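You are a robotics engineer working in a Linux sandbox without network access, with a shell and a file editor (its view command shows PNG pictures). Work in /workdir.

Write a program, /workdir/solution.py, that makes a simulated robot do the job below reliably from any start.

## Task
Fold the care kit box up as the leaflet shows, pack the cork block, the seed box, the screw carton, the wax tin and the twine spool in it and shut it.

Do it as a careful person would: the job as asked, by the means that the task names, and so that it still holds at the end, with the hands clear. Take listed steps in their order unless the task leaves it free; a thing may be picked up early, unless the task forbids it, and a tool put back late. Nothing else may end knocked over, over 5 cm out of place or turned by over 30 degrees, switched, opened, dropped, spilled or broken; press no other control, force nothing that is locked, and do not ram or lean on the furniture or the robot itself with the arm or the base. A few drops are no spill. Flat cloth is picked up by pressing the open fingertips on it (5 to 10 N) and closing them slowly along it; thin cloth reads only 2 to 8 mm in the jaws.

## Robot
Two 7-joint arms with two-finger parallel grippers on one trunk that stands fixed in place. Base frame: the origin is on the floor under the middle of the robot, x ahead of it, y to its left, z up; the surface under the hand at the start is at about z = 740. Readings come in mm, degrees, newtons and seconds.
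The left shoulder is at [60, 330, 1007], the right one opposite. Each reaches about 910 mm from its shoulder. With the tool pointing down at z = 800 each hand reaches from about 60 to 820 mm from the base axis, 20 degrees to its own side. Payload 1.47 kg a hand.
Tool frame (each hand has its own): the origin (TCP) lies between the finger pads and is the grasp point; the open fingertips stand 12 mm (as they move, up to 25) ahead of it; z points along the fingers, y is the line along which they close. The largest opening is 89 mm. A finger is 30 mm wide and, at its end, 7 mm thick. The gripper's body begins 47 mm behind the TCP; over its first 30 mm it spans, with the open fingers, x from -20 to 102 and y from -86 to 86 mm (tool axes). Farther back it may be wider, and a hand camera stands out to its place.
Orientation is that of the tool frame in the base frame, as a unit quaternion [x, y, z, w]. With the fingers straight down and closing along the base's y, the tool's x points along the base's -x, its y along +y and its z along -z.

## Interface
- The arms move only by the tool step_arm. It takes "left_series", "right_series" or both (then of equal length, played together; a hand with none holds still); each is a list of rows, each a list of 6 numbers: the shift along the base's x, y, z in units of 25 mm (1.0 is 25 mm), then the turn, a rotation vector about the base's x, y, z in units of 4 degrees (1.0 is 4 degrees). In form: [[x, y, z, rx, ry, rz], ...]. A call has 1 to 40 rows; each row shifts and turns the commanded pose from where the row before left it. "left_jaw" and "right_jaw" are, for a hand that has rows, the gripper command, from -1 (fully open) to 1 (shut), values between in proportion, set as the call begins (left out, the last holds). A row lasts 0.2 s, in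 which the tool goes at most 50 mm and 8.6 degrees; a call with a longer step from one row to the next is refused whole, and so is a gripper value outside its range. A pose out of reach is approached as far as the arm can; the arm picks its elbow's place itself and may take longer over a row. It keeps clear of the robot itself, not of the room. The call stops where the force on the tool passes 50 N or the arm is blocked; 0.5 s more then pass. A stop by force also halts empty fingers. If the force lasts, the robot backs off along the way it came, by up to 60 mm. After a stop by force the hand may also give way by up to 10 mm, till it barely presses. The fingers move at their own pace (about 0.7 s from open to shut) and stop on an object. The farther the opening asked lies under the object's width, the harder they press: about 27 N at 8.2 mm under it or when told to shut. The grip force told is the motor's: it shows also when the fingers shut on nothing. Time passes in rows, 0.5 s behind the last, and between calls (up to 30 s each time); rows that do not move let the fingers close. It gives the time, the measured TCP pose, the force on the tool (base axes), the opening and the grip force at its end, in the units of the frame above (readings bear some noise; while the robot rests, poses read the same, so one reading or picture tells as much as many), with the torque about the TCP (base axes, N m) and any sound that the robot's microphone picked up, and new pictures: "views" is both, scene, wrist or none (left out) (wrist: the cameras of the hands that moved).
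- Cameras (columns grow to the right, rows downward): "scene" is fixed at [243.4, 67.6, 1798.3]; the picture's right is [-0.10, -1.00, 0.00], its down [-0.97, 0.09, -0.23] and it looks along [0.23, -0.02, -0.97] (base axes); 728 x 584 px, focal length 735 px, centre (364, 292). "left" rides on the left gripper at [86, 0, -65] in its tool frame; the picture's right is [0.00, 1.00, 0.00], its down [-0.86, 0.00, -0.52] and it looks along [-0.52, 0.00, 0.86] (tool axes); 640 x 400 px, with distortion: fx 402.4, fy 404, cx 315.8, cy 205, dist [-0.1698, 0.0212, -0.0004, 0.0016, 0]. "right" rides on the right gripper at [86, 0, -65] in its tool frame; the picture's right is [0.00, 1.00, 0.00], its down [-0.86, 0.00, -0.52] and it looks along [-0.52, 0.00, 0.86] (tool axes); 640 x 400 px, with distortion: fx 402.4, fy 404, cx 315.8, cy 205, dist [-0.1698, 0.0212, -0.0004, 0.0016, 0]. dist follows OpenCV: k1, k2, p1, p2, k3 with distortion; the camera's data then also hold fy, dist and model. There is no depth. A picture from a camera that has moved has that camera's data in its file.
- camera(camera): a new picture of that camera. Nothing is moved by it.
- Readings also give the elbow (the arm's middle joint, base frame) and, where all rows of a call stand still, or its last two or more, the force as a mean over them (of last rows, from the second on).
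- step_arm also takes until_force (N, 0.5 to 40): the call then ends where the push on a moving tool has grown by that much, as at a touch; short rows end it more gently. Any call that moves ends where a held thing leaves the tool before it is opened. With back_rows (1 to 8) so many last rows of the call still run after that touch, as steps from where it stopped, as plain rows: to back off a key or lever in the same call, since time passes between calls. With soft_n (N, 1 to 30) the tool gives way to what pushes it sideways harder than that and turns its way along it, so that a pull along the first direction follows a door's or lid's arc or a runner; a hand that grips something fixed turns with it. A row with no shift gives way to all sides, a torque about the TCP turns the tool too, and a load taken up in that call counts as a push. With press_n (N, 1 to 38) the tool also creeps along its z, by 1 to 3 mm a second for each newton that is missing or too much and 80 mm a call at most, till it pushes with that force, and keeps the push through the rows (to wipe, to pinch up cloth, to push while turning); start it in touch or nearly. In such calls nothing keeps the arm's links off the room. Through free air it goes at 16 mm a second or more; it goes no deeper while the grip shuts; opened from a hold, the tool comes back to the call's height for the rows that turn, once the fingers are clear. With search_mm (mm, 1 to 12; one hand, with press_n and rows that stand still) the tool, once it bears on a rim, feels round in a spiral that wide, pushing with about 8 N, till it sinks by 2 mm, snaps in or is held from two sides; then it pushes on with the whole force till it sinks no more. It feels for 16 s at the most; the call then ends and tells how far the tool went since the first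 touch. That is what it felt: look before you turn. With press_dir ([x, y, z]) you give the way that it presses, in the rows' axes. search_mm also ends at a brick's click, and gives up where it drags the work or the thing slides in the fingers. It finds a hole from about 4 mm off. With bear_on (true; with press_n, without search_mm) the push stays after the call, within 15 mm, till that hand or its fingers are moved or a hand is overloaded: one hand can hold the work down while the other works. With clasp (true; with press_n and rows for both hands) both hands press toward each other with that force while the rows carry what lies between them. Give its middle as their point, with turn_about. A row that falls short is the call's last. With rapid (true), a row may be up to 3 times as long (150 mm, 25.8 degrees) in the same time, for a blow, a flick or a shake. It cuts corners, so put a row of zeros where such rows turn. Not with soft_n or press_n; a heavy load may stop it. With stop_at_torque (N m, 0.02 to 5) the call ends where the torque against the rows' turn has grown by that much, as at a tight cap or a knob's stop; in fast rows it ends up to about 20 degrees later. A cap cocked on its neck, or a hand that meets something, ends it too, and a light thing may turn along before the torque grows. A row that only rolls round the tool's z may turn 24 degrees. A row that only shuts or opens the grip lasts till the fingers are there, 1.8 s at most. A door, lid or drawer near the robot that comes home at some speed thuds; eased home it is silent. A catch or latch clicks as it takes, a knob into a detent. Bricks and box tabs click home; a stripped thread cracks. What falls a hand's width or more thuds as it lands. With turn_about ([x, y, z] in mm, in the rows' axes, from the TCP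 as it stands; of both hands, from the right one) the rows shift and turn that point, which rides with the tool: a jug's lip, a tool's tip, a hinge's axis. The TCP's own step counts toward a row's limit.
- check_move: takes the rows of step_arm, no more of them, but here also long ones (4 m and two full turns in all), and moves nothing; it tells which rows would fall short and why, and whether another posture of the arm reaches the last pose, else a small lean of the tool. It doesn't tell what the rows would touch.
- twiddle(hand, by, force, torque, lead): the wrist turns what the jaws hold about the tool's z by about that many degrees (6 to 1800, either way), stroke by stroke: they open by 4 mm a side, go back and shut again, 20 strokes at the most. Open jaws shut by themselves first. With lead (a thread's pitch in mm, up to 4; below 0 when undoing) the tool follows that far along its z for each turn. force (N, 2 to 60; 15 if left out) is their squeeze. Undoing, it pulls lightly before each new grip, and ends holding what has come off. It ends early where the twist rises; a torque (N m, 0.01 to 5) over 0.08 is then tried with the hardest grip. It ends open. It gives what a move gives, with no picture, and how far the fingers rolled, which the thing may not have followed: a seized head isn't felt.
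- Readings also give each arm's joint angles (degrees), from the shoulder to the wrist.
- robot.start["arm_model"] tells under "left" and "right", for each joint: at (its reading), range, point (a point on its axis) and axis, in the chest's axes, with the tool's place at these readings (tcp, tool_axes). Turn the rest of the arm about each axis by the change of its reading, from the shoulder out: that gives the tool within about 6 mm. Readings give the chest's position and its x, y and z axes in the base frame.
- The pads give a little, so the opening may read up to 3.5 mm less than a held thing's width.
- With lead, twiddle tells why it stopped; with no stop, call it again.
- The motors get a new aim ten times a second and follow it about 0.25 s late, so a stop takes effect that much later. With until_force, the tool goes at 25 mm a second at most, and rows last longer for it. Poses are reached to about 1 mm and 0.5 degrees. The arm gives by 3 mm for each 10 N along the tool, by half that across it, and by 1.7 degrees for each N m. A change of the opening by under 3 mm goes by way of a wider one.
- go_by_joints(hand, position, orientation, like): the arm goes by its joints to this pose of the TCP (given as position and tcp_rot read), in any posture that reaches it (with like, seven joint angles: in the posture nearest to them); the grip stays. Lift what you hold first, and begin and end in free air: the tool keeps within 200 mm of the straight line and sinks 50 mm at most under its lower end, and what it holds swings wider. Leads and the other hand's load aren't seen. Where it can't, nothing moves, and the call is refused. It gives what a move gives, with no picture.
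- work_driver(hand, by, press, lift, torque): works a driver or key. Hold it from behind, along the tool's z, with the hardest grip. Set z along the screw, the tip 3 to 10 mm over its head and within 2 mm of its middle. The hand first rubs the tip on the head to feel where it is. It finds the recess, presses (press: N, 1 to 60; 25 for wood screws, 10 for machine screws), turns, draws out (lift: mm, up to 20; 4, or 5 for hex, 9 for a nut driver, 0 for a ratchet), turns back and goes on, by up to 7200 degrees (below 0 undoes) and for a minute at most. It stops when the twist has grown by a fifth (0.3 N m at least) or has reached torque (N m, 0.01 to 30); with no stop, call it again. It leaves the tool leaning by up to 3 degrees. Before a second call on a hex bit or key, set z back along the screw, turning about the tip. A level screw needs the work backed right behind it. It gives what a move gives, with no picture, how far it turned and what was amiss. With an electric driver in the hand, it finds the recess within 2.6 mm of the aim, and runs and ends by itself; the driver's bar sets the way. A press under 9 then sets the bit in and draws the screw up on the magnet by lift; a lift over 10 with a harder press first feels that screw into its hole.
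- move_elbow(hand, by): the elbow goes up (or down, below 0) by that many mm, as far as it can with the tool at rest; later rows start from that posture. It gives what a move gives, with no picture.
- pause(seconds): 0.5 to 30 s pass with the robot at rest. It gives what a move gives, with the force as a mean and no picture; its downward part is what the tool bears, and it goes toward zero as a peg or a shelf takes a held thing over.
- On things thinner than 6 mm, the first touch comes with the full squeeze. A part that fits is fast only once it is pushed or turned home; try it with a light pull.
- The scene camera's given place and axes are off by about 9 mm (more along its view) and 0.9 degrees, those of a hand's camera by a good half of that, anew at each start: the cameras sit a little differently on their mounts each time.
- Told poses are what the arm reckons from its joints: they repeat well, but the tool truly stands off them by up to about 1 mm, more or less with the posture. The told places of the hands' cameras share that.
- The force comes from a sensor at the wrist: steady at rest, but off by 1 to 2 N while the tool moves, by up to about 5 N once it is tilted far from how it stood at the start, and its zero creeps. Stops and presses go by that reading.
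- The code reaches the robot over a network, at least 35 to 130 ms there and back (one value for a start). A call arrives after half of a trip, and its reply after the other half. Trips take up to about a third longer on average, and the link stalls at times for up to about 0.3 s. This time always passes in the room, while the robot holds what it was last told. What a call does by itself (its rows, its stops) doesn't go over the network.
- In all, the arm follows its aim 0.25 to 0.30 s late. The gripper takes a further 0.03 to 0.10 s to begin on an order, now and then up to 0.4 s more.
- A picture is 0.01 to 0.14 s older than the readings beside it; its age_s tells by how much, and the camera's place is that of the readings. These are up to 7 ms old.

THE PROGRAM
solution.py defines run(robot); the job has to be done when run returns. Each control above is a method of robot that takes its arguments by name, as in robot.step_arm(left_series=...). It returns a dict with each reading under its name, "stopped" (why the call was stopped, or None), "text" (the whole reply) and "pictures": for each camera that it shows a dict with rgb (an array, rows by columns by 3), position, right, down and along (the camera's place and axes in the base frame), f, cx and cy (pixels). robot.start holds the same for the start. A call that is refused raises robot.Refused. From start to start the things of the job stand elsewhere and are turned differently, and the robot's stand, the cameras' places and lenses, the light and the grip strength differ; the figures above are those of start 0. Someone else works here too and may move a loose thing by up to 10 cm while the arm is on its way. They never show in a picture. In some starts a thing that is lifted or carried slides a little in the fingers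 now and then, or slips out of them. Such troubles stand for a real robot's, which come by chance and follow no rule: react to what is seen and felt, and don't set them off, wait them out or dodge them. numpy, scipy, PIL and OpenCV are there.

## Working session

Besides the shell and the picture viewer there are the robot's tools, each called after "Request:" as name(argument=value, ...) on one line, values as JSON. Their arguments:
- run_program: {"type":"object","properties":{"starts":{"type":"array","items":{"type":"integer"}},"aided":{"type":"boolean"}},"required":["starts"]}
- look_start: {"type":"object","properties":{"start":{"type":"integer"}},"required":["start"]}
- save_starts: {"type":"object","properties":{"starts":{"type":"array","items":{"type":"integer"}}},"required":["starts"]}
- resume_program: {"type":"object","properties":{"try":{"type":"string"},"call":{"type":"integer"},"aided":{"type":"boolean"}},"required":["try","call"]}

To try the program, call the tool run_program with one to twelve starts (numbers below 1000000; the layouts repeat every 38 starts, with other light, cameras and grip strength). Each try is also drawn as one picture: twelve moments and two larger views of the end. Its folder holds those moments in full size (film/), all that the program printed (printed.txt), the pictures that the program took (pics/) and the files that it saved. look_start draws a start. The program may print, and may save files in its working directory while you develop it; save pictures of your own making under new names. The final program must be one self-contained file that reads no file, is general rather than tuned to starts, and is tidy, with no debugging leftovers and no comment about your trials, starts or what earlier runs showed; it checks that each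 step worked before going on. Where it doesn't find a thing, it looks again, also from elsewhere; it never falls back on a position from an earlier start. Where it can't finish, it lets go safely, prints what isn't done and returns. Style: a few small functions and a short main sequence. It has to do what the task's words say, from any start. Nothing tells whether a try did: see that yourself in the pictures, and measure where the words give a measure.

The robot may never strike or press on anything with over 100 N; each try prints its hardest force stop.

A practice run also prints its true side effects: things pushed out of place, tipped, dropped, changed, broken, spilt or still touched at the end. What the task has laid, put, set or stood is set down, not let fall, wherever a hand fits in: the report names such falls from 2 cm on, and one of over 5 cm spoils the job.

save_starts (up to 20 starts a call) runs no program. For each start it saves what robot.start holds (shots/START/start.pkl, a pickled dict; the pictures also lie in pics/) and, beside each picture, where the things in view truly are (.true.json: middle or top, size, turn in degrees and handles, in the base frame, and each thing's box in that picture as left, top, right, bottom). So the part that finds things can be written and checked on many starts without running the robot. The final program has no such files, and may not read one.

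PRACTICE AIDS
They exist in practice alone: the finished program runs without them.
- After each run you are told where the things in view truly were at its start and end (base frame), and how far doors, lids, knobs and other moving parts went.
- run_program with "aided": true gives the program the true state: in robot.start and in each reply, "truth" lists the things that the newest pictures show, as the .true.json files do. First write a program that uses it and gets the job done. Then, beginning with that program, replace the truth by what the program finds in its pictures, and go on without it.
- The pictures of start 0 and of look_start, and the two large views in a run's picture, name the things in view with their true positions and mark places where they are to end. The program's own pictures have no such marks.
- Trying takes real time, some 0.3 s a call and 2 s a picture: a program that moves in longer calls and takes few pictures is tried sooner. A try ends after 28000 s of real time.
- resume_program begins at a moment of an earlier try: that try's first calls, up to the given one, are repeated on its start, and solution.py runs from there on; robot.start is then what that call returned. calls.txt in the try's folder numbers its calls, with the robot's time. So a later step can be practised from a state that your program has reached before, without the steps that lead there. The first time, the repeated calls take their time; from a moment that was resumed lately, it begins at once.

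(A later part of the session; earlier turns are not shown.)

```bash
cd /workdir && cat src/a_rig.py src/b_view.py
```

```text
"""Fold the care kit box, pack the five goods in it and shut it.

Lengths are in mm, angles in degrees. In the box's frame u runs from the middle
of its base toward the lid, v to the left and w up from the table.
"""
import re
from functools import partial

import cv2
import numpy as np
from scipy.optimize import least_squares
from scipy.spatial.transform import Rotation

TABLE = 740.0
CARD = 2.7
TIP = 24.5            # shut fingertips, ahead of the TCP
HALF_FINGER = 15.0
WRIST = 240.0         # wrist, behind the TCP
REACH = 700.0         # wrist, from the shoulder
GIVE = 0.95           # of an arm that bears on the table, for each newton
ALONG, ACROSS, UP = np.eye(3)
SIDE = {"left": 1, "right": -1}
OTHER = {"left": "right", "right": "left"}
SLID_OUT = "left the tool"
SHOULDER = {"left": np.array([60.0, 330.0, 1007.0]), "right": np.array([60.0, -330.0, 1007.0])}


class Trouble(Exception):
    """A step of the job could not be done."""


def require(condition, complaint):
    if not condition:
        raise Trouble(complaint)


# ---------------------------------------------------------------- geometry

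def unit(vector):
    return np.asarray(vector, float) / np.linalg.norm(vector)


def turn(axis, angle):
    return Rotation.from_rotvec(unit(axis) * np.radians(angle)).as_matrix()


def heading(angle):
    return turn(UP, angle)[:, 0]


def bearing(vector):
    return np.degrees(np.arctan2(vector[1], vector[0]))


def wrap(angle, period=360):
    return (angle + period / 2) % period - period / 2


def down(azimuth):
    """Tool axes with the fingers straight down and the camera toward this azimuth."""
    return turn(UP, azimuth) @ np.diag([1.0, -1.0, -1.0])


def outward(hand):
    return down(90 * SIDE[hand])


def tip_ahead(gap):
    """How far the fingertips stand ahead of the TCP at this opening."""
    return 25 - 13 * ((gap - 12) / 77) ** 2


class Frame:
    """A place and a heading on the table."""

    def __init__(self, x, y, yaw=0.0):
        self.x, self.y, self.yaw = x, y, yaw
        self.origin = np.array([x, y, TABLE])
        self.axes = turn(UP, yaw)

    def point(self, local):
        return self.origin + np.asarray(local, float) @ self.axes.T

    def local(self, point):
        return (np.asarray(point, float) - self.origin) @ self.axes

    def is_near(self, other, mm, degrees):
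        return np.linalg.norm(self.origin - other.origin) < mm and abs(wrap(self.yaw - other.yaw)) < degrees

    def tips(self, local, tool):
        """The pose that has the middle of the shut fingertips at this point."""
        return self.point(local - TIP * tool[:, 2]), self.axes @ tool

    def nose(self, local, tool, ahead=TIP):
        """The pose that has the fingertips' edge that faces away from the camera at this point."""
        return self.point(local - ahead * tool[:, 2] + HALF_FINGER * tool[:, 0]), self.axes @ tool

    def pad(self, local, tool, gap):
        """The pose that has the tip of the pad that is nearer to the robot at this point."""
        across = tool[:, 1] * np.sign(tool[0, 1])
        return self.point(local - tip_ahead(gap) * tool[:, 2] + gap / 2 * across), self.axes @ tool


ROOM = Frame(0.0, 0.0)


def roll(hand, position, tool):
    """The camera's azimuth, counted from the way that the arm points."""
    return wrap(bearing(tool[:, 0]) - bearing(position - SHOULDER[hand]))


def within_reach(hand, position, tool):
    """Lean the tool about its fingertips as little as the arm's reach needs."""
    tips = position + TIP * tool[:, 2]
    axis = np.cross(UP, SHOULDER[hand] - position)
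    for lean in range(26):
        leaned = turn(axis, lean) @ tool
        if np.linalg.norm(tips - (TIP + WRIST) * leaned[:, 2] - SHOULDER[hand]) <= REACH:
            break
    return tips - TIP * leaned[:, 2], leaned


def row(shift, spin=(0, 0, 0)):
    return [*(np.asarray(shift, float) / 25), *(np.asarray(spin, float) / 4)]


STILL = row((0, 0, 0))


# ---------------------------------------------------------------- the robot

class Rig:
    """The robot, its latest readings and what is known of its hand cameras."""

    def __init__(self, robot):
        self.robot = robot
        self.now = robot.start
        self.mounts = {hand: np.zeros(6) for hand in SIDE}
        self.bearing = {}

    def call(self, control, **arguments):
        self.now = getattr(self.robot, control)(**arguments)
        return self.now["stopped"]

    def pose(self, hand):
        tool = Rotation.from_quat(self.now[hand + "_tcp_rot"]).as_matrix()
        return np.array(self.now[hand + "_position"], float), tool

    def tips(self, hand):
        position, tool = self.pose(hand)
        return position + TIP * tool[:, 2]

    def force(self, hand):
        return np.array(self.now[hand + "_contact_force"], float)

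    def gap(self, hand):
        return self.now[hand + "_finger_gap"]

    def look(self, hand):
        """Take a picture, having first put the elbow back up if rolling the wrist has swung it out."""
        if abs(self.now[hand + "_joint angles"][2]) > 35:
            self.call("move_elbow", hand=hand, by=150)
        view = View(self.robot.camera(camera=hand)["pictures"][hand], hand, self.mounts[hand])
        view.hide_fingers(*self.pose(hand), self.gap(hand))
        return view

    def settle(self, hand, position, tool):
        """Go by the joints to a pose, with the elbow up and the wrist unwound."""
        side = SIDE[hand]
        like = [-side * bearing(position - SHOULDER[hand]), 15, 0, 110, 0, 60, side * roll(hand, position, tool)]
        self.call("go_by_joints", hand=hand, position=position.tolist(),
                  orientation=Rotation.from_matrix(tool).as_quat().tolist(), like=[float(a) for a in like])

    def rows(self, paths, mm, degrees):
        """Rows that take each hand through its poses, the hands keeping in step."""
        at = {hand: self.pose(hand) for hand in paths}
        rows = {hand: [] for hand in paths}
        for k in range(max(map(len, paths.values()))):
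            legs = {}
            for hand, path in paths.items():
                goal = within_reach(hand, *path[min(k, len(path) - 1)])
                spin = Rotation.from_matrix(goal[1] @ at[hand][1].T).as_rotvec()
                legs[hand] = goal[0] - at[hand][0], np.degrees(spin)
                at[hand] = goal
            count = 1 + int(max(max(np.linalg.norm(shift) / mm, np.linalg.norm(spin) / degrees)
                                for shift, spin in legs.values()))
            for hand, (shift, spin) in legs.items():
                rows[hand] += [row(shift / count, spin / count)] * count
        return rows

    def play(self, rows, gap=None, **options):
        """Play the rows; tell why they were stopped, if they were."""
        for first in range(0, len(next(iter(rows.values()))), 40):
            arguments = {hand + "_series": series[first:first + 40] for hand, series in rows.items()}
            if gap is not None and first == 0:
                arguments.update({hand + "_jaw": float(np.clip(1 - gap / 44.5, -1, 1)) for hand in rows})
            stopped = self.call("step_arm", **arguments, **options)
            if stopped:
                return stopped
        return None

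    def attempt(self, paths, mm=40, degrees=8, gap=None, rest=0, **options):
        """Move along the paths; tell why their end was not reached, if it wasn't."""
        self.ease_off(*paths)
        rows = self.rows(paths, mm, degrees)
        stopped = self.play({hand: series + [STILL] * rest for hand, series in rows.items()}, gap, **options)
        short = max(np.linalg.norm(self.pose(hand)[0] - within_reach(hand, *path[-1])[0]) for hand, path in paths.items())
        return stopped or ("the place is out of reach" if "out of reach" in self.now["text"] and short > 6 else None)

    def move(self, paths, **options):
        """Move along the paths to their end, also when card slides out of the fingers on the way."""
        for _ in range(4):
            stopped = self.attempt(paths, **options)
            if not stopped or SLID_OUT not in stopped:
                break
            for hand, push in self.bearing.items():
                if self.force(hand)[2] < np.linalg.norm(push) / 2:
                    self.bear_on(hand, push)
            paths = {hand: path[np.argmin([np.linalg.norm(pose[0] - self.pose(hand)[0]) for pose in path]):]
                     for hand, path in paths.items()}
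        require(not stopped, stopped)

    def lifted(self, hand, height):
        """The hand's pose, raised until its fingertips are at least this high."""
        position, tool = self.pose(hand)
        return position + UP * max(0, TABLE + height - self.tips(hand)[2]), tool

    def swing(self, hand, position, tool, clear=0):
        """A path up to a clear height and over to a pose, the wrist rolling the way that its joint allows."""
        start, now = self.lifted(hand, clear)
        change = roll(hand, position, tool) - roll(hand, start, now)
        shares = (0, 1 / 3, 2 / 3) if abs(change) > 120 else (0,)
        return {hand: [(start + (position - start) * share, turn(UP, change * share) @ now) for share in shares]
                + [(position, tool)]}

    def grip(self, hand, gap):
        self.play({hand: [STILL] * 4}, gap)
        return self.gap(hand)

    def press(self, hand, newtons, direction, rows, **options):
        """Play the rows while pressing, also on from where card slides out of the fingers."""
        for _ in range(4):
            stopped = self.play({hand: rows}, press_n=newtons, press_dir=unit(direction).tolist(), **options)
            if not stopped or SLID_OUT not in stopped:
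                break
            rows = rows[int(re.search(r"\d+", stopped).group()) - 1:]
        require(not stopped, stopped)

    def bear_on(self, hand, push):
        """Push with this force and keep pushing while the other hand works."""
        newtons = float(np.linalg.norm(push))
        self.press(hand, newtons, push, [STILL] * 9, bear_on=True)
        self.bearing[hand] = push
        require(self.force(hand)[2] > newtons / 2 and abs(self.tips(hand)[2] - TABLE) < 10,
                "the %s hand doesn't hold the box down" % hand)

    def ease_off(self, *hands):
        """Take a lasting push back the way it was put on, so that the fingers don't drag the card."""
        for hand in hands:
            if hand in self.bearing:
                self.play({hand: [row(-GIVE * self.bearing.pop(hand) / 3)] * 3})


# ---------------------------------------------------------------- pictures

class View:
    """A hand camera's picture; mount corrects the camera's place and axes, in its own axes."""

    def __init__(self, picture, hand, mount):
        self.picture, self.hand = picture, hand
        self.rgb = np.array(picture["rgb"], np.float32)
        self.place(mount)

    def place(self, mount):
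        told = np.column_stack([self.picture[axis] for axis in ("right", "down", "along")])
        self.position = self.picture["position"] + told @ mount[:3]
        self.axes = told @ Rotation.from_rotvec(np.radians(mount[3:])).as_matrix()

    def pixels(self, points):
        seen = (points - self.position) @ self.axes
        depth = np.maximum(seen[..., 2], 1.0)
        x, y = seen[..., 0] / depth, seen[..., 1] / depth
        k1, k2, p1, p2, k3 = self.picture["dist"]
        r = np.minimum(x * x + y * y, 1.6)
        bend = 1 + r * (k1 + r * (k2 + r * k3))
        column = x * bend + 2 * p1 * x * y + p2 * (r + 2 * x * x)
        line = y * bend + 2 * p2 * x * y + p1 * (r + 2 * y * y)
        return np.stack([self.picture["cx"] + self.picture["f"] * column,
                         self.picture["cy"] + self.picture["fy"] * line], -1)

    def hide_fingers(self, position, tool, gap):
        for side in (-1, 1):
            for wide, thick, end in ((18, 10, tip_ahead(gap) + 2), (10, 17, tip_ahead(gap) - 7)):
                corners = np.array([(x, side * y, z) for x in (-wide, wide) for y in (gap / 2 - 3, gap / 2 + thick)
                                    for z in (-25, end)])
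                outline = cv2.convexHull(self.pixels(position + corners @ tool.T).astype(np.int32))
                cv2.fillConvexPoly(self.rgb, outline, (np.nan,) * 3)

    def colours(self, points, blur=0.7):
        """The colours at a 2-D array of points; NaN where the picture doesn't show them."""
        pixels = np.clip(self.pixels(points), -50, 5000).astype(np.float32)
        smooth = cv2.GaussianBlur(self.rgb, (0, 0), blur)
        return cv2.remap(smooth, pixels, None, cv2.INTER_LINEAR, borderValue=(np.nan,) * 3)

    def brightness(self, points, blur=0.7):
        return self.colours(points, blur).mean(-1) + 10


def tint(colours):
    """Warmth, greenness and lightness, on a log scale."""
    red, green, blue = np.moveaxis(np.log(colours + 5), -1, 0)
    return np.stack([red - blue, green - (red + blue) / 2, (red + green + blue) / 3], -1)


def grid(xs, ys, height):
    return np.stack(np.broadcast_arrays(xs[:, None], ys[None, :], TABLE + height), -1)


# ---------------------------------------------------------------- finding outlines

# Card is lighter than the table, and yellower than the floor.
CARD_SHADES = np.array([(1 / 3, 1 / 3, 1 / 3), (0.7, 0.7, -0.9)]).T


def edge_points(lines, height=CARD, spacing=7):
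    """Rows of point and normal along lines (u0, v0, u1, v1) that have the brighter side on their left."""
    rows = []
    for u0, v0, u1, v1 in lines:
        count = max(1, round(np.hypot(u1 - u0, v1 - v0) / spacing))
        for share in (np.arange(count) + 0.5) / count:
            rows.append([u0 + share * (u1 - u0), v0 + share * (v1 - v0), height, *unit([v1 - v0, u0 - u1, 0])])
    return np.array(rows)


def on_side(hand, edges):
    """Edges on the left of the box, or their twins on the right."""
    return edges * np.tile([1, SIDE[hand], 1], 2)


def both_sides(edges):
    return np.vstack([on_side(hand, edges) for hand in SIDE])


def slopes(views, xs, ys, height):
    """How clearly the level plane at this height gets brighter along x and along y."""
    total, count = 0.0, 0.0
    for view in views:
        light = np.log(view.brightness(grid(xs, ys, height), blur=0.7 * (xs[1] - xs[0])))
        slope = np.array(np.gradient(light))
        slope /= np.hypot(*slope) + 0.08
        total, count = total + np.nan_to_num(slope), count + np.isfinite(slope)
    return (total / np.maximum(count, 1)).astype(np.float32)


def search(views, edges, around, span, yaws, step):
    """The frame, within span of a place, in which the pictures show these edges best."""
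    inner = int(span / step)
    outer = inner + int(np.hypot(edges[:, 0], edges[:, 1]).max() / step) + 2
    offsets = step * np.arange(-outer, outer + 1)
    maps = {w: slopes(views, around.x + offsets, around.y + offsets, w) for w in set(edges[:, 2])}
    best, size = (-np.inf, None), 2 * inner + 1
    for yaw in yaws:
        axes = turn(UP, yaw)
        cells = np.round(edges[:, :3] @ axes.T / step).astype(int) + outer - inner
        score = np.zeros((size, size), np.float32)
        for (i, j, _), (nx, ny, _), w in zip(cells, (edges[:, 3:] @ axes.T).tolist(), edges[:, 2]):
            score -= nx * maps[w][0, i:i + size, j:j + size] + ny * maps[w][1, i:i + size, j:j + size]
        i, j = np.unravel_index(score.argmax(), score.shape)
        if score[i, j] > best[0]:
            best = score[i, j], Frame(around.x + (i - inner) * step, around.y + (j - inner) * step, yaw)
    return best[1]


def trace(view, edges, frame, window):
    """For each edge point: how far along its normal the edge shows (NaN if it doesn't), and if it is in sight."""
    steps = np.arange(-window - 1.5, window + 1.6, 0.25)
    lines = edges[:, None, :3] + steps[:, None] * edges[:, None, 3:]
    along = np.cross(edges[:, None, 3:], UP)
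    colours = np.mean([view.colours(frame.point(lines + shift * along)) for shift in (-2.4, -1.2, 0, 1.2, 2.4)], 0)
    in_sight = np.isfinite(colours).all((1, 2))
    shades = np.maximum(np.nan_to_num(colours) @ CARD_SHADES, 0) + 12
    inside, outside = shades[:, :-12], shades[:, 12:]
    peak = (inside - outside + shades[:, 4:-8] - shades[:, 8:-4]).max(-1).argmax(1)
    clear = (inside / outside).max(-1)[np.arange(len(peak)), peak] > 1.15
    found = in_sight & clear & (peak > 0) & (peak < inside.shape[1] - 1)
    return np.where(found, steps[peak + 6], np.nan), in_sight & (shades[..., 0].max(1) > 55)


def refine(views, edges, frame, mounts=None, windows=(4, 2.5)):
    """Fit the frame to the traced edges; with mounts given, fit the cameras' mounts as well."""
    hands = list(mounts or ())
    for window in windows:
        marks = []
        for view in views:
            offset = trace(view, edges, frame, window)[0]
            model, offset = edges[np.isfinite(offset)], offset[np.isfinite(offset), None]
            spots = model[:, :3] + offset * model[:, 3:]
            pixels = view.pixels(frame.point(spots))
            along = view.pixels(frame.point(spots + np.cross(model[:, 3:], UP))) - pixels
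            across = along[:, ::-1] * [1, -1] / np.linalg.norm(along, axis=1, keepdims=True)
            marks.append((view, model[:, :3], pixels, across))

        def misfit(values):
            for k, hand in enumerate(hands):
                for view in views:
                    if view.hand == hand:
                        view.place(values[3 + 6 * k:9 + 6 * k])
            moved = Frame(*values[:3])
            errors = [((view.pixels(moved.point(points)) - pixels) * across).sum(1)
                      for view, points, pixels, across in marks]
            return np.concatenate(errors + [(values - first) * 0.05])

        first = np.concatenate([[frame.x, frame.y, frame.yaw]] + [mounts[hand] for hand in hands])
        values = least_squares(misfit, first, loss="cauchy", f_scale=window / 3, x_scale="jac").x
        misfit(values)
        frame = Frame(*values[:3])
        for k, hand in enumerate(hands):
            mounts[hand] = values[3 + 6 * k:9 + 6 * k]
    return frame


def agreement(views, edges, frame):
    """The share of the edge points in sight that lie on an edge, in the direction where it is least."""
    matched, seen = np.zeros(2), np.zeros(2)
    for view in views:
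        offset, in_sight = trace(view, edges, frame, 3.5)
        matched += (edges[np.abs(np.nan_to_num(offset, nan=9)) < 1.8, 3:5] ** 2).sum(0)
        seen += (edges[in_sight, 3:5] ** 2).sum(0)
    return (matched / np.maximum(seen, 8)).min()


def shows(view, edges, frame):
    """Whether the picture shows most of these edges."""
    return np.mean(np.abs(np.nan_to_num(trace(view, edges, frame, 4)[0], nan=9)) < 3) > 0.5


def fold_angle(view, frame, hinge, out, up, spots, least, sign=1):
    """How far a panel is folded from out toward up: where its edge, swung through the picture, meets a step in light.

    The spots on its edge are given as lengths along the hinge and away from it. With no step, the least angle is told.
    """
    angles = np.arange(least - 2, 120)
    arc = np.outer(np.cos(np.radians(angles)), out) + np.outer(np.sin(np.radians(angles)), up)
    light = view.brightness(frame.point([hinge + along * np.cross(out, up) + away * arc for along, away in spots]))
    steps = sign * np.nan_to_num(light[:, 4:] - light[:, :-4]).mean(0)
    return angles[2 + steps.argmax()] if steps.max() > 14 else least
```

```bash
cd /workdir && cat src/c_model.py src/d_ground.py
```

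```text
# ---------------------------------------------------------------- the box

# The left half of each panel's cut edge while it lies flat.
CUTS = {
    "flap": edge_points([(290.6, 0, 290.6, 79), (287.9, 81.7, 256.8, 92.2)]),
    "wing": edge_points([(247.6, 101.7, 236.7, 129.6), (231.7, 132.2, 162.7, 132.2),
                         (158.8, 130.4, 146.7, 124), (146.7, 124, 134.2, 115.1)]),
    "back wall": edge_points([(115, 101.7, 78, 101.7)]),
    "front wall": edge_points([(-78, 101.7, -115, 101.7)]),
    "back ear": edge_points([(121.9, 116, 121.9, 132), (117.3, 135.2, 101.1, 143.2), (97, 142.9, 72, 142.9)]),
    "side": edge_points([(69, 145, -69, 145)]),
    "front ear": edge_points([(-73, 142.9, -104, 142.9), (-108.1, 142.1, -124.1, 134.1), (-126.4, 132, -126.4, 107)]),
    "inner wall": edge_points([(-129.3, 98.7, -163.3, 96.2), (-164.8, 95, -164.8, 76),
                               (-167.8, 70, -167.8, 42), (-164.8, 36, -164.8, 0)]),
    "slot": edge_points([(-65, 73, -65, 40), (-69.4, 40, -69.4, 73)]),
}
BEHIND_EARS = ("front wall", "back wall")
BLANK = both_sides(np.vstack([cut for panel, cut in CUTS.items() if panel not in BEHIND_EARS]))
# What the left camera sees of the folded tray: the front wall's top, the near side's top, the far side's foot.
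WALL_TOP = edge_points([(-75.4, 90, -75.4, -90), (-68.1, -90, -68.1, 90)], height=46, spacing=14)
TRAY = np.vstack([WALL_TOP, edge_points([(62, 103, -60, 103)], height=44.8),
                  edge_points([(-56, -99.3, 56, -99.3)], spacing=14)])
BACK_HINGE = np.array([74, 0, CARD / 2])
FLAP_HINGE = np.array([256, 0, CARD / 2])
WALL, LID, FLAP = 43.3, 138.7, 35.0


def slant(angle):
    """The direction that rises from u toward w by this angle."""
    return np.array([np.cos(np.radians(angle)), 0, np.sin(np.radians(angle))])


def on_lid(angle, along):
    """The point this far along the lid's outer face, the lid folded by this angle on an upright back wall."""
    return BACK_HINGE + WALL * slant(90.5) + along * slant(90.5 + angle) + CARD / 2 * slant(0.5 + angle)


def flanks(*lines):
    """Points along lines on the left of the box, and their twins on the right."""
    return both_sides(edge_points(lines, height=0))[:, :3]


WALLS = flanks((-70, 0, -70, 102), (-70, 102, 70, 102), (70, 102, 70, 60))

# What the box and the hands need of the table at each stage.
TRAY_ROOM = np.vstack([BLANK[:, :3], flanks((20, 178, -20, 178))])
LID_ROOM = flanks((-76, 110, 130, 110), (130, 132, 290, 132), (180, 166, 216, 166), (290, 50, 420, 50))
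PACKING_ROOM = flanks((-76, 112, 80, 112), (90, 150, 215, 150), (215, 60, 360, 60))


# ---------------------------------------------------------------- the table

class Ground:
    """The table as the survey shows it: its wood's colour, its front edge and the room between things."""

    STEP = 4.0
    XS, YS = np.arange(200, 1000, STEP), np.arange(-720, 640, STEP)

    def __init__(self, views, blank):
        beside = blank.point(BLANK[:, :3] + 12 * BLANK[:, 3:])[None]
        self.wood = {hand: np.nanmedian([tint(view.colours(beside)) for view in views if view.hand == hand], (0, 1, 2))
                     for hand in SIDE}
        cells = grid(self.XS, self.YS, 0)
        tints = np.array([tint(view.colours(cells, blur=2)) - self.wood[view.hand] for view in views])
        seen = np.isfinite(tints[..., 0]).sum(0)
        bare = ((tints[..., 0] > -0.17) & (np.abs(tints[..., 1]) < 0.11)).sum(0) >= 0.4 * seen
        u, v, _ = np.moveaxis(blank.local(cells), -1, 0)
        counted = (seen > 0) & ((np.abs(u - 62) > 235) | (np.abs(v) > 150))
        share = (bare & counted).sum(1) / np.maximum(counted.sum(1), 1)
        first = 3 + np.argmax((share[6:] + share[5:-1] - share[1:-5] - share[:-6])[:80])
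        self.edge = self.XS[first]
        bare[:first + 3] = True
        things = cv2.morphologyEx((~bare).astype(np.uint8), cv2.MORPH_OPEN, np.ones((4, 4)))
        things = cv2.morphologyEx(things, cv2.MORPH_CLOSE, np.ones((15, 15)))
        self.room = self.STEP * (cv2.distanceTransform(1 - things, cv2.DIST_L2, 5)
                                 - cv2.distanceTransform(things, cv2.DIST_L2, 5))

    def clearance(self, points):
        """How far these points are from the nearest thing; below 0 inside one."""
        i = np.clip(np.round((points[..., 0] - self.XS[0]) / self.STEP).astype(int), 0, len(self.XS) - 1)
        j = np.clip(np.round((points[..., 1] - self.YS[0]) / self.STEP).astype(int), 0, len(self.YS) - 1)
        return self.room[i, j]

    def place(self, x, outline):
        """The frame at this x that keeps the outline clear of things, as near to both arms as may be."""
        def cost(frame):
            return abs(frame.y + 140) + 10 * max(0, 10 - self.clearance(frame.point(outline)).min())
        return min((Frame(x, y) for y in np.arange(-320, -60, self.STEP)), key=cost)

    def waypoint(self, start, goal):
        """A frame on the way from start to goal that the blank can be slid to in one go."""
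        shift, spin = np.array([goal.x - start.x, goal.y - start.y]), wrap(goal.yaw - start.yaw)
        share = min(1, 110 / (np.linalg.norm(shift) + 1e-6), 25 / (abs(spin) + 1e-6))
        if share == 1:
            return goal

        def cost(aside):
            x, y = [start.x, start.y] + share * shift + aside
            frames = [Frame(start.x + part * (x - start.x), start.y + part * (y - start.y),
                            start.yaw + part * share * spin) for part in (0.5, 1)]
            overlap = sum(max(0, 10 - self.clearance(frame.point(BLANK[::3, :3])).min()) for frame in frames)
            return np.linalg.norm(aside) + 10 * overlap + 10 * max(0, self.edge + 40 - x), frames[1]
        asides = [np.array([dx, dy]) for dx in range(-80, 81, 10) for dy in range(-80, 81, 10)]
        return min(map(cost, asides), key=lambda pair: pair[0])[1]
```

```bash
cd /workdir && cat src/e_job.py src/f_fold.py
```

```text
# ---------------------------------------------------------------- the job's state

TRAVEL = 66           # fingertips pass over everything that stands on the table
LOOK = 146
FORWARD, BACKWARD = down(0), down(180)
SURVEY = {"right": [(400, -200, 275, 180), (480, -120, 195, 90), (560, -200, 235, 0), (500, -260, 125, -90)],
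          "left": [(420, 200, 275, 180), (400, -80, 235, 180), (450, -150, 155, -90), (520, -60, 195, 0),
                   (500, -40, 115, 90)]}
PARKED = {"right": ROOM.tips((480, -480, 180), outward("right")), "left": ROOM.tips((480, 200, 180), outward("left"))}


class Job:
    """The robot, the table, where the box stands and what has been done to it."""

    def __init__(self, robot):
        self.rig = Rig(robot)
        self.ground = None
        self.box = self.station = ROOM
        self.placing = None
        self.flat = {(panel, hand) for panel in CUTS if panel not in BEHIND_EARS for hand in SIDE}
        self.goods = {data[0]: Good(*data) for data in GOODS}

    def edges(self, hand):
        """The box's edges that this hand's camera can go by."""
        flat = [on_side(side, CUTS[panel]) for panel, side in sorted(self.flat)]
        return np.vstack(flat + ([] if ("slot", hand) in self.flat else [on_side(hand, TRAY)]))

    def lift(self, *panels, hands=tuple(SIDE)):
        """Note that these panels no longer lie flat."""
        self.flat -= {(panel, hand) for panel in panels for hand in hands}

    def lies_flat(self, view, panel):
        return shows(view, on_side(view.hand, CUTS[panel]), self.box)

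    def is_moved(self):
        return not self.box.is_near(self.station, 25, 8)

    def go(self, hand, points, tool=None, **options):
        """Take the fingertips through points of the box's frame."""
        tool = outward(hand) if tool is None else tool
        self.rig.move({hand: [self.box.tips(point, tool) for point in points]}, **options)

    def rise(self, *hands, height=TRAVEL):
        self.rig.move({hand: [self.rig.lifted(hand, height)] for hand in hands})

    def hover(self, hand, u, v, height=LOOK):
        """The path up and over to a place beside or above the box."""
        return self.rig.swing(hand, *self.box.tips((u, v, height), outward(hand)), clear=TRAVEL)

    def recognise(self, view):
        """Find the box anew in a picture, near where it stood or else farther off."""
        edges = self.edges(view.hand)
        for span, spin, step, enough in ((12, 5, 1.5, 0.5), (140, 45, 3, 0.65)):
            yaws = self.box.yaw + np.arange(-spin, spin + 0.1, step / 2)
            found = refine([view], edges, search([view], edges, self.box, span, yaws, step))
            if agreement([view], edges, found) > enough:
                self.box = found
                return True
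        return False

    def locate(self, hand, u, v):
        """Look at the box from above this place, and from higher up if it doesn't show."""
        for height in (LOOK, LOOK + 60, LOOK + 120):
            self.rig.move(self.hover(hand, u, v, height), gap=0)
            view = self.rig.look(hand)
            if self.recognise(view):
                return view
        raise Trouble("the box is not to be seen")

    def confirm(self, hand, u, v):
        view = self.locate(hand, u, v)
        require(not self.is_moved(), "the box has been moved")
        return view

    def bear_on(self, hand, newtons, against=(0, 0, 0)):
        """Press down and keep pressing; the slant toward the shoulder makes up for the arm's give."""
        inward = unit((SHOULDER[hand] - self.rig.tips(hand)) * [1, 1, 0])
        self.rig.bear_on(hand, newtons * unit(0.33 * inward + self.box.axes @ against - UP))

    def pin(self, hand, look, spot, against):
        """Look with one hand, and pin the box down with the other, braced against the push that is to come."""
        other = OTHER[hand]
        self.rig.move(self.hover(hand, *look) | self.hover(other, *spot, TRAVEL), gap=0)
        self.confirm(hand, *look)
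        self.go(other, [(*spot, TRAVEL), (*spot, 8.5)], mm=20)
        self.bear_on(other, 35, against)
        return self.confirm(hand, *look)


# ---------------------------------------------------------------- finding and placing the blank

def survey(job):
    """Look at the table with both hands; find the blank, the cameras' mounts and the free room."""
    rig = job.rig
    for shift in ((0, 0, 0), (40, 40, 30)):
        poses = {hand: [ROOM.tips(np.add(stop[:3], shift), down(stop[3])) for stop in SURVEY[hand]] for hand in SIDE}
        for hand in SIDE:
            rig.settle(hand, *poses[hand][0])
        views = []
        for hand in ("right", "left"):
            for pose in poses[hand]:
                rig.move({hand: [pose]}, gap=89)
                views.append(rig.look(hand))
            if hand == "right":
                rig.move({hand: [PARKED[hand]]})
        blank = search(views, BLANK[::2], Frame(540, -100), 320, range(-180, 180, 3), 4)
        blank = refine(views, BLANK, blank, rig.mounts, windows=(10, 7, 4, 2.5, 2))
        if all(agreement([view for view in views if view.hand == hand], BLANK, blank) > 0.5 for hand in SIDE):
            job.box, job.station, job.ground = blank, blank, Ground(views, blank)
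            return
        rig.mounts = {hand: np.zeros(6) for hand in SIDE}
    raise Trouble("the flat box is not to be seen")


def slide_blank(job, goal):
    """Slide the blank under two fingertips, each pressing on one of its small panels."""
    spots = [(u, v * SIDE[hand], 0) for panel, u, v in (("front ear", -98, 123), ("back ear", 96, 123), ("wing", 198, 114))
             for hand in SIDE if (panel, hand) in job.flat]

    def cost(pair):
        left, right = (np.array([job.box.point(spot), goal.point(spot)]) for spot in pair)
        far = max(np.linalg.norm(left - SHOULDER["left"], axis=1).max(), np.linalg.norm(right - SHOULDER["right"], axis=1).max())
        overhang = job.ground.edge + 28 - min(left[:, 0].min(), right[:, 0].min())
        crowding = 150 - (left[:, 1] - right[:, 1]).min()
        return max(far, 700) - 0.3 * np.linalg.norm(left[0] - right[0]) + 20 * max(0, overhang, crowding)

    pair = dict(zip(SIDE, min(((left, right) for left in spots for right in spots), key=cost)))

    def poses(frame, height):
        return {hand: ROOM.tips(frame.point(spot) + UP * (height - TABLE), outward(hand)) for hand, spot in pair.items()}

    job.rig.move({hand: [job.rig.lifted(hand, TRAVEL), poses(job.box, TRAVEL)[hand], poses(job.box, 6)[hand]]
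                  for hand in pair}, gap=0)
    way = [Frame(job.box.x + part * (goal.x - job.box.x), job.box.y + part * (goal.y - job.box.y),
                 job.box.yaw + part * wrap(goal.yaw - job.box.yaw)) for part in (0.5, 1)]
    rows = job.rig.rows({hand: [poses(frame, 6)[hand] for frame in way] for hand in pair}, mm=8, degrees=3)
    job.rig.play({hand: [STILL] * 5 + series for hand, series in rows.items()}, press_n=14, press_dir=[0, 0, -1])
    job.box = goal
    job.rise(*pair)


def place_blank(job):
    """Bring the blank square in front of the robot, where both hands reach all round it."""
    goal = job.ground.place(max(460, job.ground.edge + 50), TRAY_ROOM)
    for _ in range(12):
        if job.box.is_near(goal, 16, 4) and job.ground.clearance(job.box.point(TRAY_ROOM)).min() > 2:
            return
        slide_blank(job, job.ground.waypoint(job.box, goal))
        job.locate("right", *job.box.local(job.box.point((40, 0, 0)) - 130 * ACROSS)[:2])
    require(job.box.is_near(goal, 30, 10), "the flat box doesn't slide into reach")


# ---------------------------------------------------------------- folding the tray

def arc_rows(inward, radius, start, end, count):
    """Rows along which the free edge of a panel swings up."""
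    angles = np.radians(np.linspace(start, end, count + 1))
    points = radius * (np.outer(-np.cos(angles), inward) + np.outer(np.sin(angles), UP))
    return [row(step) for step in np.diff(points, axis=0)]


def pry_up(job, hand, edge, out, tool, radius, newtons, angle=45):
    """Press the side of the fingers against a flat panel's edge and take it up by friction."""
    outside = edge + (HALF_FINGER + 4) * out
    job.go(hand, [outside + TRAVEL * UP, outside + 5 * UP], tool, gap=0)
    job.go(hand, [outside - UP], tool, mm=3, rest=1)
    inward = -job.box.axes @ out
    job.rig.press(hand, newtons, inward, [STILL] * 7 + arc_rows(inward, radius, 0, angle, 9))


def panel_angle(job, view, hinge, out, length, least=66):
    spots = [(along, length) for along in range(-32, 33, 4)]
    return fold_angle(view, job.box, hinge + CARD / 2 * UP, out, UP, spots, least)


def fold_panel(job, view, panel, hinge, tool, length, top, wait):
    """Pry a panel up, get under it and push it past upright, since it springs back."""
    hand, out = view.hand, tool[:, 0]

    def at(away, up):
        return hinge + (away + HALF_FINGER) * out + up * UP

    def under(angle, radius, up):
        cos, sin = np.cos(np.radians(angle)), np.sin(np.radians(angle))
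        return at(radius * cos + CARD / 2 * sin, radius * sin + CARD / 2 * (1 - cos) + up)

    if job.lies_flat(view, panel) or panel_angle(job, view, hinge, out, length, least=5) < 25:
        pry_up(job, hand, hinge + length * out, out, tool, length, 15)
        job.rig.play({hand: arc_rows(-job.box.axes @ out, length, 48, 75, 5)})
        job.go(hand, [at(0.8 * length, length + 4), at(length + 4, length - 8), at(length + 4, 4)], tool, mm=20)
    else:
        job.go(hand, [at(length + 4, TRAVEL), at(length + 4, 4)], tool)
    over = list(zip(np.linspace(90, top, 5), np.linspace(0.7 * length, length - 8, 5)))
    job.go(hand, [under(angle, length, -14) for angle in (25, 40, 60)]
           + [under(angle, radius, -1) for angle, radius in over], tool, mm=9, rest=wait)
    job.go(hand, [under(angle, radius, 2) for angle, radius in over[-2::-1]]
           + [under(60, length, -8), at(0.6 * length, TRAVEL)], tool, mm=20)


def fold_side(job, hand):
    side = SIDE[hand]
    hinge, look = 101.5 * side * ACROSS, (0, 135 * side)
    view = job.pin(hand, look, (0, -45 * side), 0.15 * side * ACROSS)
    job.lift("side", "front ear", "back ear", hands=[hand])
    fold_panel(job, view, "side", hinge, outward(hand), 43.5, 150, 25)
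    require(panel_angle(job, job.locate(hand, *look), hinge, side * ACROSS, 43.5) > 75, "the side doesn't stay up")


def sweep_ear(job, hand, end):
    """Swing the ear at one end (-1 front, 1 back) of a standing side inward, past square."""
    side = SIDE[hand]

    def behind(angle, off=0, height=11):
        cos, sin = np.cos(np.radians(angle)), np.sin(np.radians(angle))
        along, normal = np.array([end * cos, -side * sin]), np.array([end * sin, side * cos])
        finger = normal / np.maximum(np.abs(normal), 0.5) * [9, HALF_FINGER]
        return (*([end * 70.8, side * 103] + 38 * along + (CARD / 2 + off) * normal + finger), height)

    job.go(hand, [behind(-5, 18, TRAVEL), behind(-5, 18)], mm=30)
    job.go(hand, [behind(angle) for angle in np.linspace(0, 152, 11)], mm=12, rest=12)
    job.go(hand, [behind(134), behind(115), behind(95), behind(78, 3), behind(78, 3, TRAVEL)], mm=25)


def fold_ears(job, hand):
    side = SIDE[hand]
    job.pin(hand, (0, 135 * side), (0, -45 * side), np.zeros(3))
    for end in (-1, 1):
        sweep_ear(job, hand, end)
    view = job.locate(hand, 0, 135 * side)
    require(all(job.lies_flat(view, panel) for panel in BEHIND_EARS), "the ears don't stay in")
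    job.flat |= {(panel, hand) for panel in BEHIND_EARS}


def crease_front_wall(job):
    """Pry the inner wall up and crease it at the wall's top, which leaves a corner to push on."""
    job.pin("right", (0, -135), (48, 72), -0.15 * ALONG)
    job.lift("front wall", "inner wall")
    job.go("right", [(-184, -25, TRAVEL + 30)], FORWARD)
    pry_up(job, "right", np.array([-164.8, -25, 0]), -ALONG, FORWARD, 90, 10, angle=30)
    job.go("right", [(-155, -25, 44), (-130, -25, 44), (-112, -25, 40), (-91, -25, 33)], FORWARD, mm=6, rest=4)
    job.go("right", [(-115, -25, 45), (-140, -25, 75), (-140, -40, 90)], FORWARD, mm=20)
    require(not job.lies_flat(job.locate("right", 0, -135), "inner wall"), "the inner wall doesn't come up")


def raise_front_wall(job):
    """Push the front wall upright with one pad; the other finger then pins the base."""
    def path(*points, gap=64):
        return {"right": [job.box.pad((u, -54, w), outward("right"), gap) for u, w in points]}

    job.pin("right", (60, -130), (48, 72), -0.15 * ALONG)
    job.rig.move(path((-146, 85), (-146, 14), gap=89), gap=89)
    job.rig.move(path((-129, 12), (-125, 3.5)), mm=6, gap=64)
    inward = job.box.axes @ ALONG
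    job.rig.press("right", 12, inward, [STILL] * 6 + arc_rows(inward, 43, 5, 50, 10))
    job.rig.move(path((-92, 30), (-77, 26)), mm=6)
    job.rig.move(path((-78, 12), (-78, 3)), mm=8)
    job.bear_on("right", 20)


def roll_inner_wall(job):
    """Straddle the front wall, roll the inner wall down and pinch it until its tabs are over the slots."""
    rig = job.rig

    def path(gap, *points, tilt=0):
        return {"left": [job.box.pad((u, 77, w), turn(ACROSS, -tilt) @ outward("left"), gap) for u, w in points]}

    job.locate("left", 60, 130)
    job.go("left", [(-59, 100, 100)], gap=46)
    rig.move(path(46, (-82, 75)))
    rig.move(path(46, (-82, 30), (-82, 10)), mm=6)
    rig.move(path(46, (-82, 3)), mm=3, rest=1)
    rig.move(path(46, (-89, 3.3)), mm=3, rest=1)
    rig.move(path(26, (-78, 3.5)), gap=26, rest=3)
    rig.move(path(20, (-77, 4)), gap=0, rest=3)
    for tilt in (4, 8, 12):
        if rig.gap("left") > 14:
            rig.move(path(20, (-77, 4), tilt=tilt), rest=3)
    for tilt in (6, 0):
        rig.move(path(10, (-75.4, 4), tilt=tilt), rest=3)
    rig.grip("left", 30)
    job.rise("left")


def lock_front_wall(job):
    raise_front_wall(job)
    roll_inner_wall(job)
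    job.rig.move({"right": [job.box.pad((-84, -54, w), outward("right"), 64) for w in (5, 75)]})
    job.rig.move(job.hover("left", 0, 190) | job.hover("right", 60, -130))
    require(shows(job.locate("right", 60, -130), on_side("right", WALL_TOP), job.box), "the tabs don't lock")
    job.lift("slot")


# ---------------------------------------------------------------- folding the lid

def grip_front_wall(job):
    job.rig.move(job.hover("left", -70.7, 70, TRAVEL), gap=35)
    job.go("left", [(-70.7, 70, 20)], mm=20)
    require(6 < job.rig.grip("left", 0) < 13, "the front wall is not in the left hand")


def release_front_wall(job):
    job.rig.grip("left", 35)
    job.rig.move(job.hover("left", -20, 190))


def slide_tray(job, goal):
    """Slide the box by its front wall."""
    job.rig.move(job.hover("right", 20, -200))
    grip_front_wall(job)
    position, tool = job.rig.pose("left")
    job.rig.move({"left": [(goal.point(job.box.local(position)), goal.axes @ job.box.axes.T @ tool)],
                  "right": [goal.tips((20, -200, LOOK), outward("right"))]}, mm=12, degrees=2, rest=1)
    job.box = goal
    release_front_wall(job)
    job.locate("right", 20, -130)
    require(job.box.is_near(goal, 16, 5), "the box doesn't slide along")


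def place_for_lid(job):
    slide_tray(job, job.ground.place(max(400, job.ground.edge - 10), LID_ROOM))


def place_for_packing(job):
    slide_tray(job, job.ground.place(max(470, job.ground.edge + 78), PACKING_ROOM))


def fold_wing(job, hand):
    side = SIDE[hand]
    hinge, look = np.array([198, 96.3 * side, 0]), (150, 135 * side)
    view = job.pin(hand, look, (180, -48 * side), 0.15 * side * ACROSS)
    job.lift("wing", hands=[hand])
    fold_panel(job, view, "wing", hinge, outward(hand), 35.9, 154, 25)
    require(panel_angle(job, job.locate(hand, *look), hinge, side * ACROSS, 35.9) > 78, "the wing doesn't stay up")


def fold_flap(job):
    def look_from_behind():
        job.go("right", [(290, -45, LOOK)], FORWARD)
        return job.rig.look("right")

    hinge = np.array([256, -45, 0])
    job.pin("right", (150, -135), (180, 48), 0.15 * ALONG)
    job.lift("flap")
    fold_panel(job, look_from_behind(), "flap", hinge, FORWARD, 34.6, 100, 2)
    job.locate("right", 150, -135)
    require(panel_angle(job, look_from_behind(), hinge, ALONG, 34.6, least=-10) > 25, "the flap doesn't stay up")


def lift_lid_by_flap(job):
    """Pinch the flap, bend it just enough, and lift the lid by it until a finger fits under."""
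    rig, tool = job.rig, outward("right")
    job.go("right", [(266, -50, TRAVEL)], gap=60)
    job.go("right", [(266, -50, 11.5)])
    job.go("right", [(258, -50, 11.5)], gap=20, rest=2)
    job.go("right", [(256, -50, 11.5)], gap=0, rest=3)
    require(1.2 < rig.gap("right") < 7, "the flap is not in the right hand")
    held = job.box.local(rig.pose("right")[0]) - FLAP_HINGE

    def lifted(angle, lean, pull=3, off=0):
        tilt = turn(ACROSS, -lean)
        hinge = BACK_HINGE + (WALL + LID + pull) * slant(angle)
        return job.box.point(hinge + tilt @ (held + off * UP)), job.box.axes @ tilt @ tool

    rig.move({"right": [lifted(0, 14, pull=0), lifted(0, 30, pull=0)]}, degrees=4, rest=15)
    rig.move({"right": [lifted(angle, 0.6 * angle) for angle in (5, 15, 30, 45, 55)]}, mm=14, degrees=4, rest=10)
    rig.move({"right": [lifted(40, 18), lifted(25, 3)]}, mm=14, degrees=4)
    rig.grip("right", 45)
    rig.move({"right": [lifted(25, 3, off=45)]})


def push_back_wall_up(job):
    """Push the lid forward from behind, so that the back wall folds, and let it spring back."""
    def path(*points):
        return {"right": [job.box.nose((u, -40, w), FORWARD) for u, w in points]}

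    arc = [(BACK_HINGE + 176 * slant(angle) - 19 * UP)[::2] for angle in (26, 32, 40, 50)]
    job.rig.move(path((230, 170), (278, 130), (276, 40)), gap=0)
    job.rig.move(path((255, 45), *arc, (150, 125), (110, 140), (70, 142), (30, 135)), mm=12, rest=5)
    job.rig.move(path((110, 145), (200, 130), (250, 170)), mm=25)


def raise_back_wall(job):
    job.rig.move(job.hover("left", 0, 135) | job.hover("right", 60, -135))
    job.confirm("right", 60, -135)
    grip_front_wall(job)
    job.lift("back wall")
    lift_lid_by_flap(job)
    push_back_wall_up(job)
    job.go("right", [(120, -230, 170)])
    release_front_wall(job)
    require(not job.lies_flat(job.locate("right", 20, -130), "back wall"), "the back wall doesn't stay up")
```

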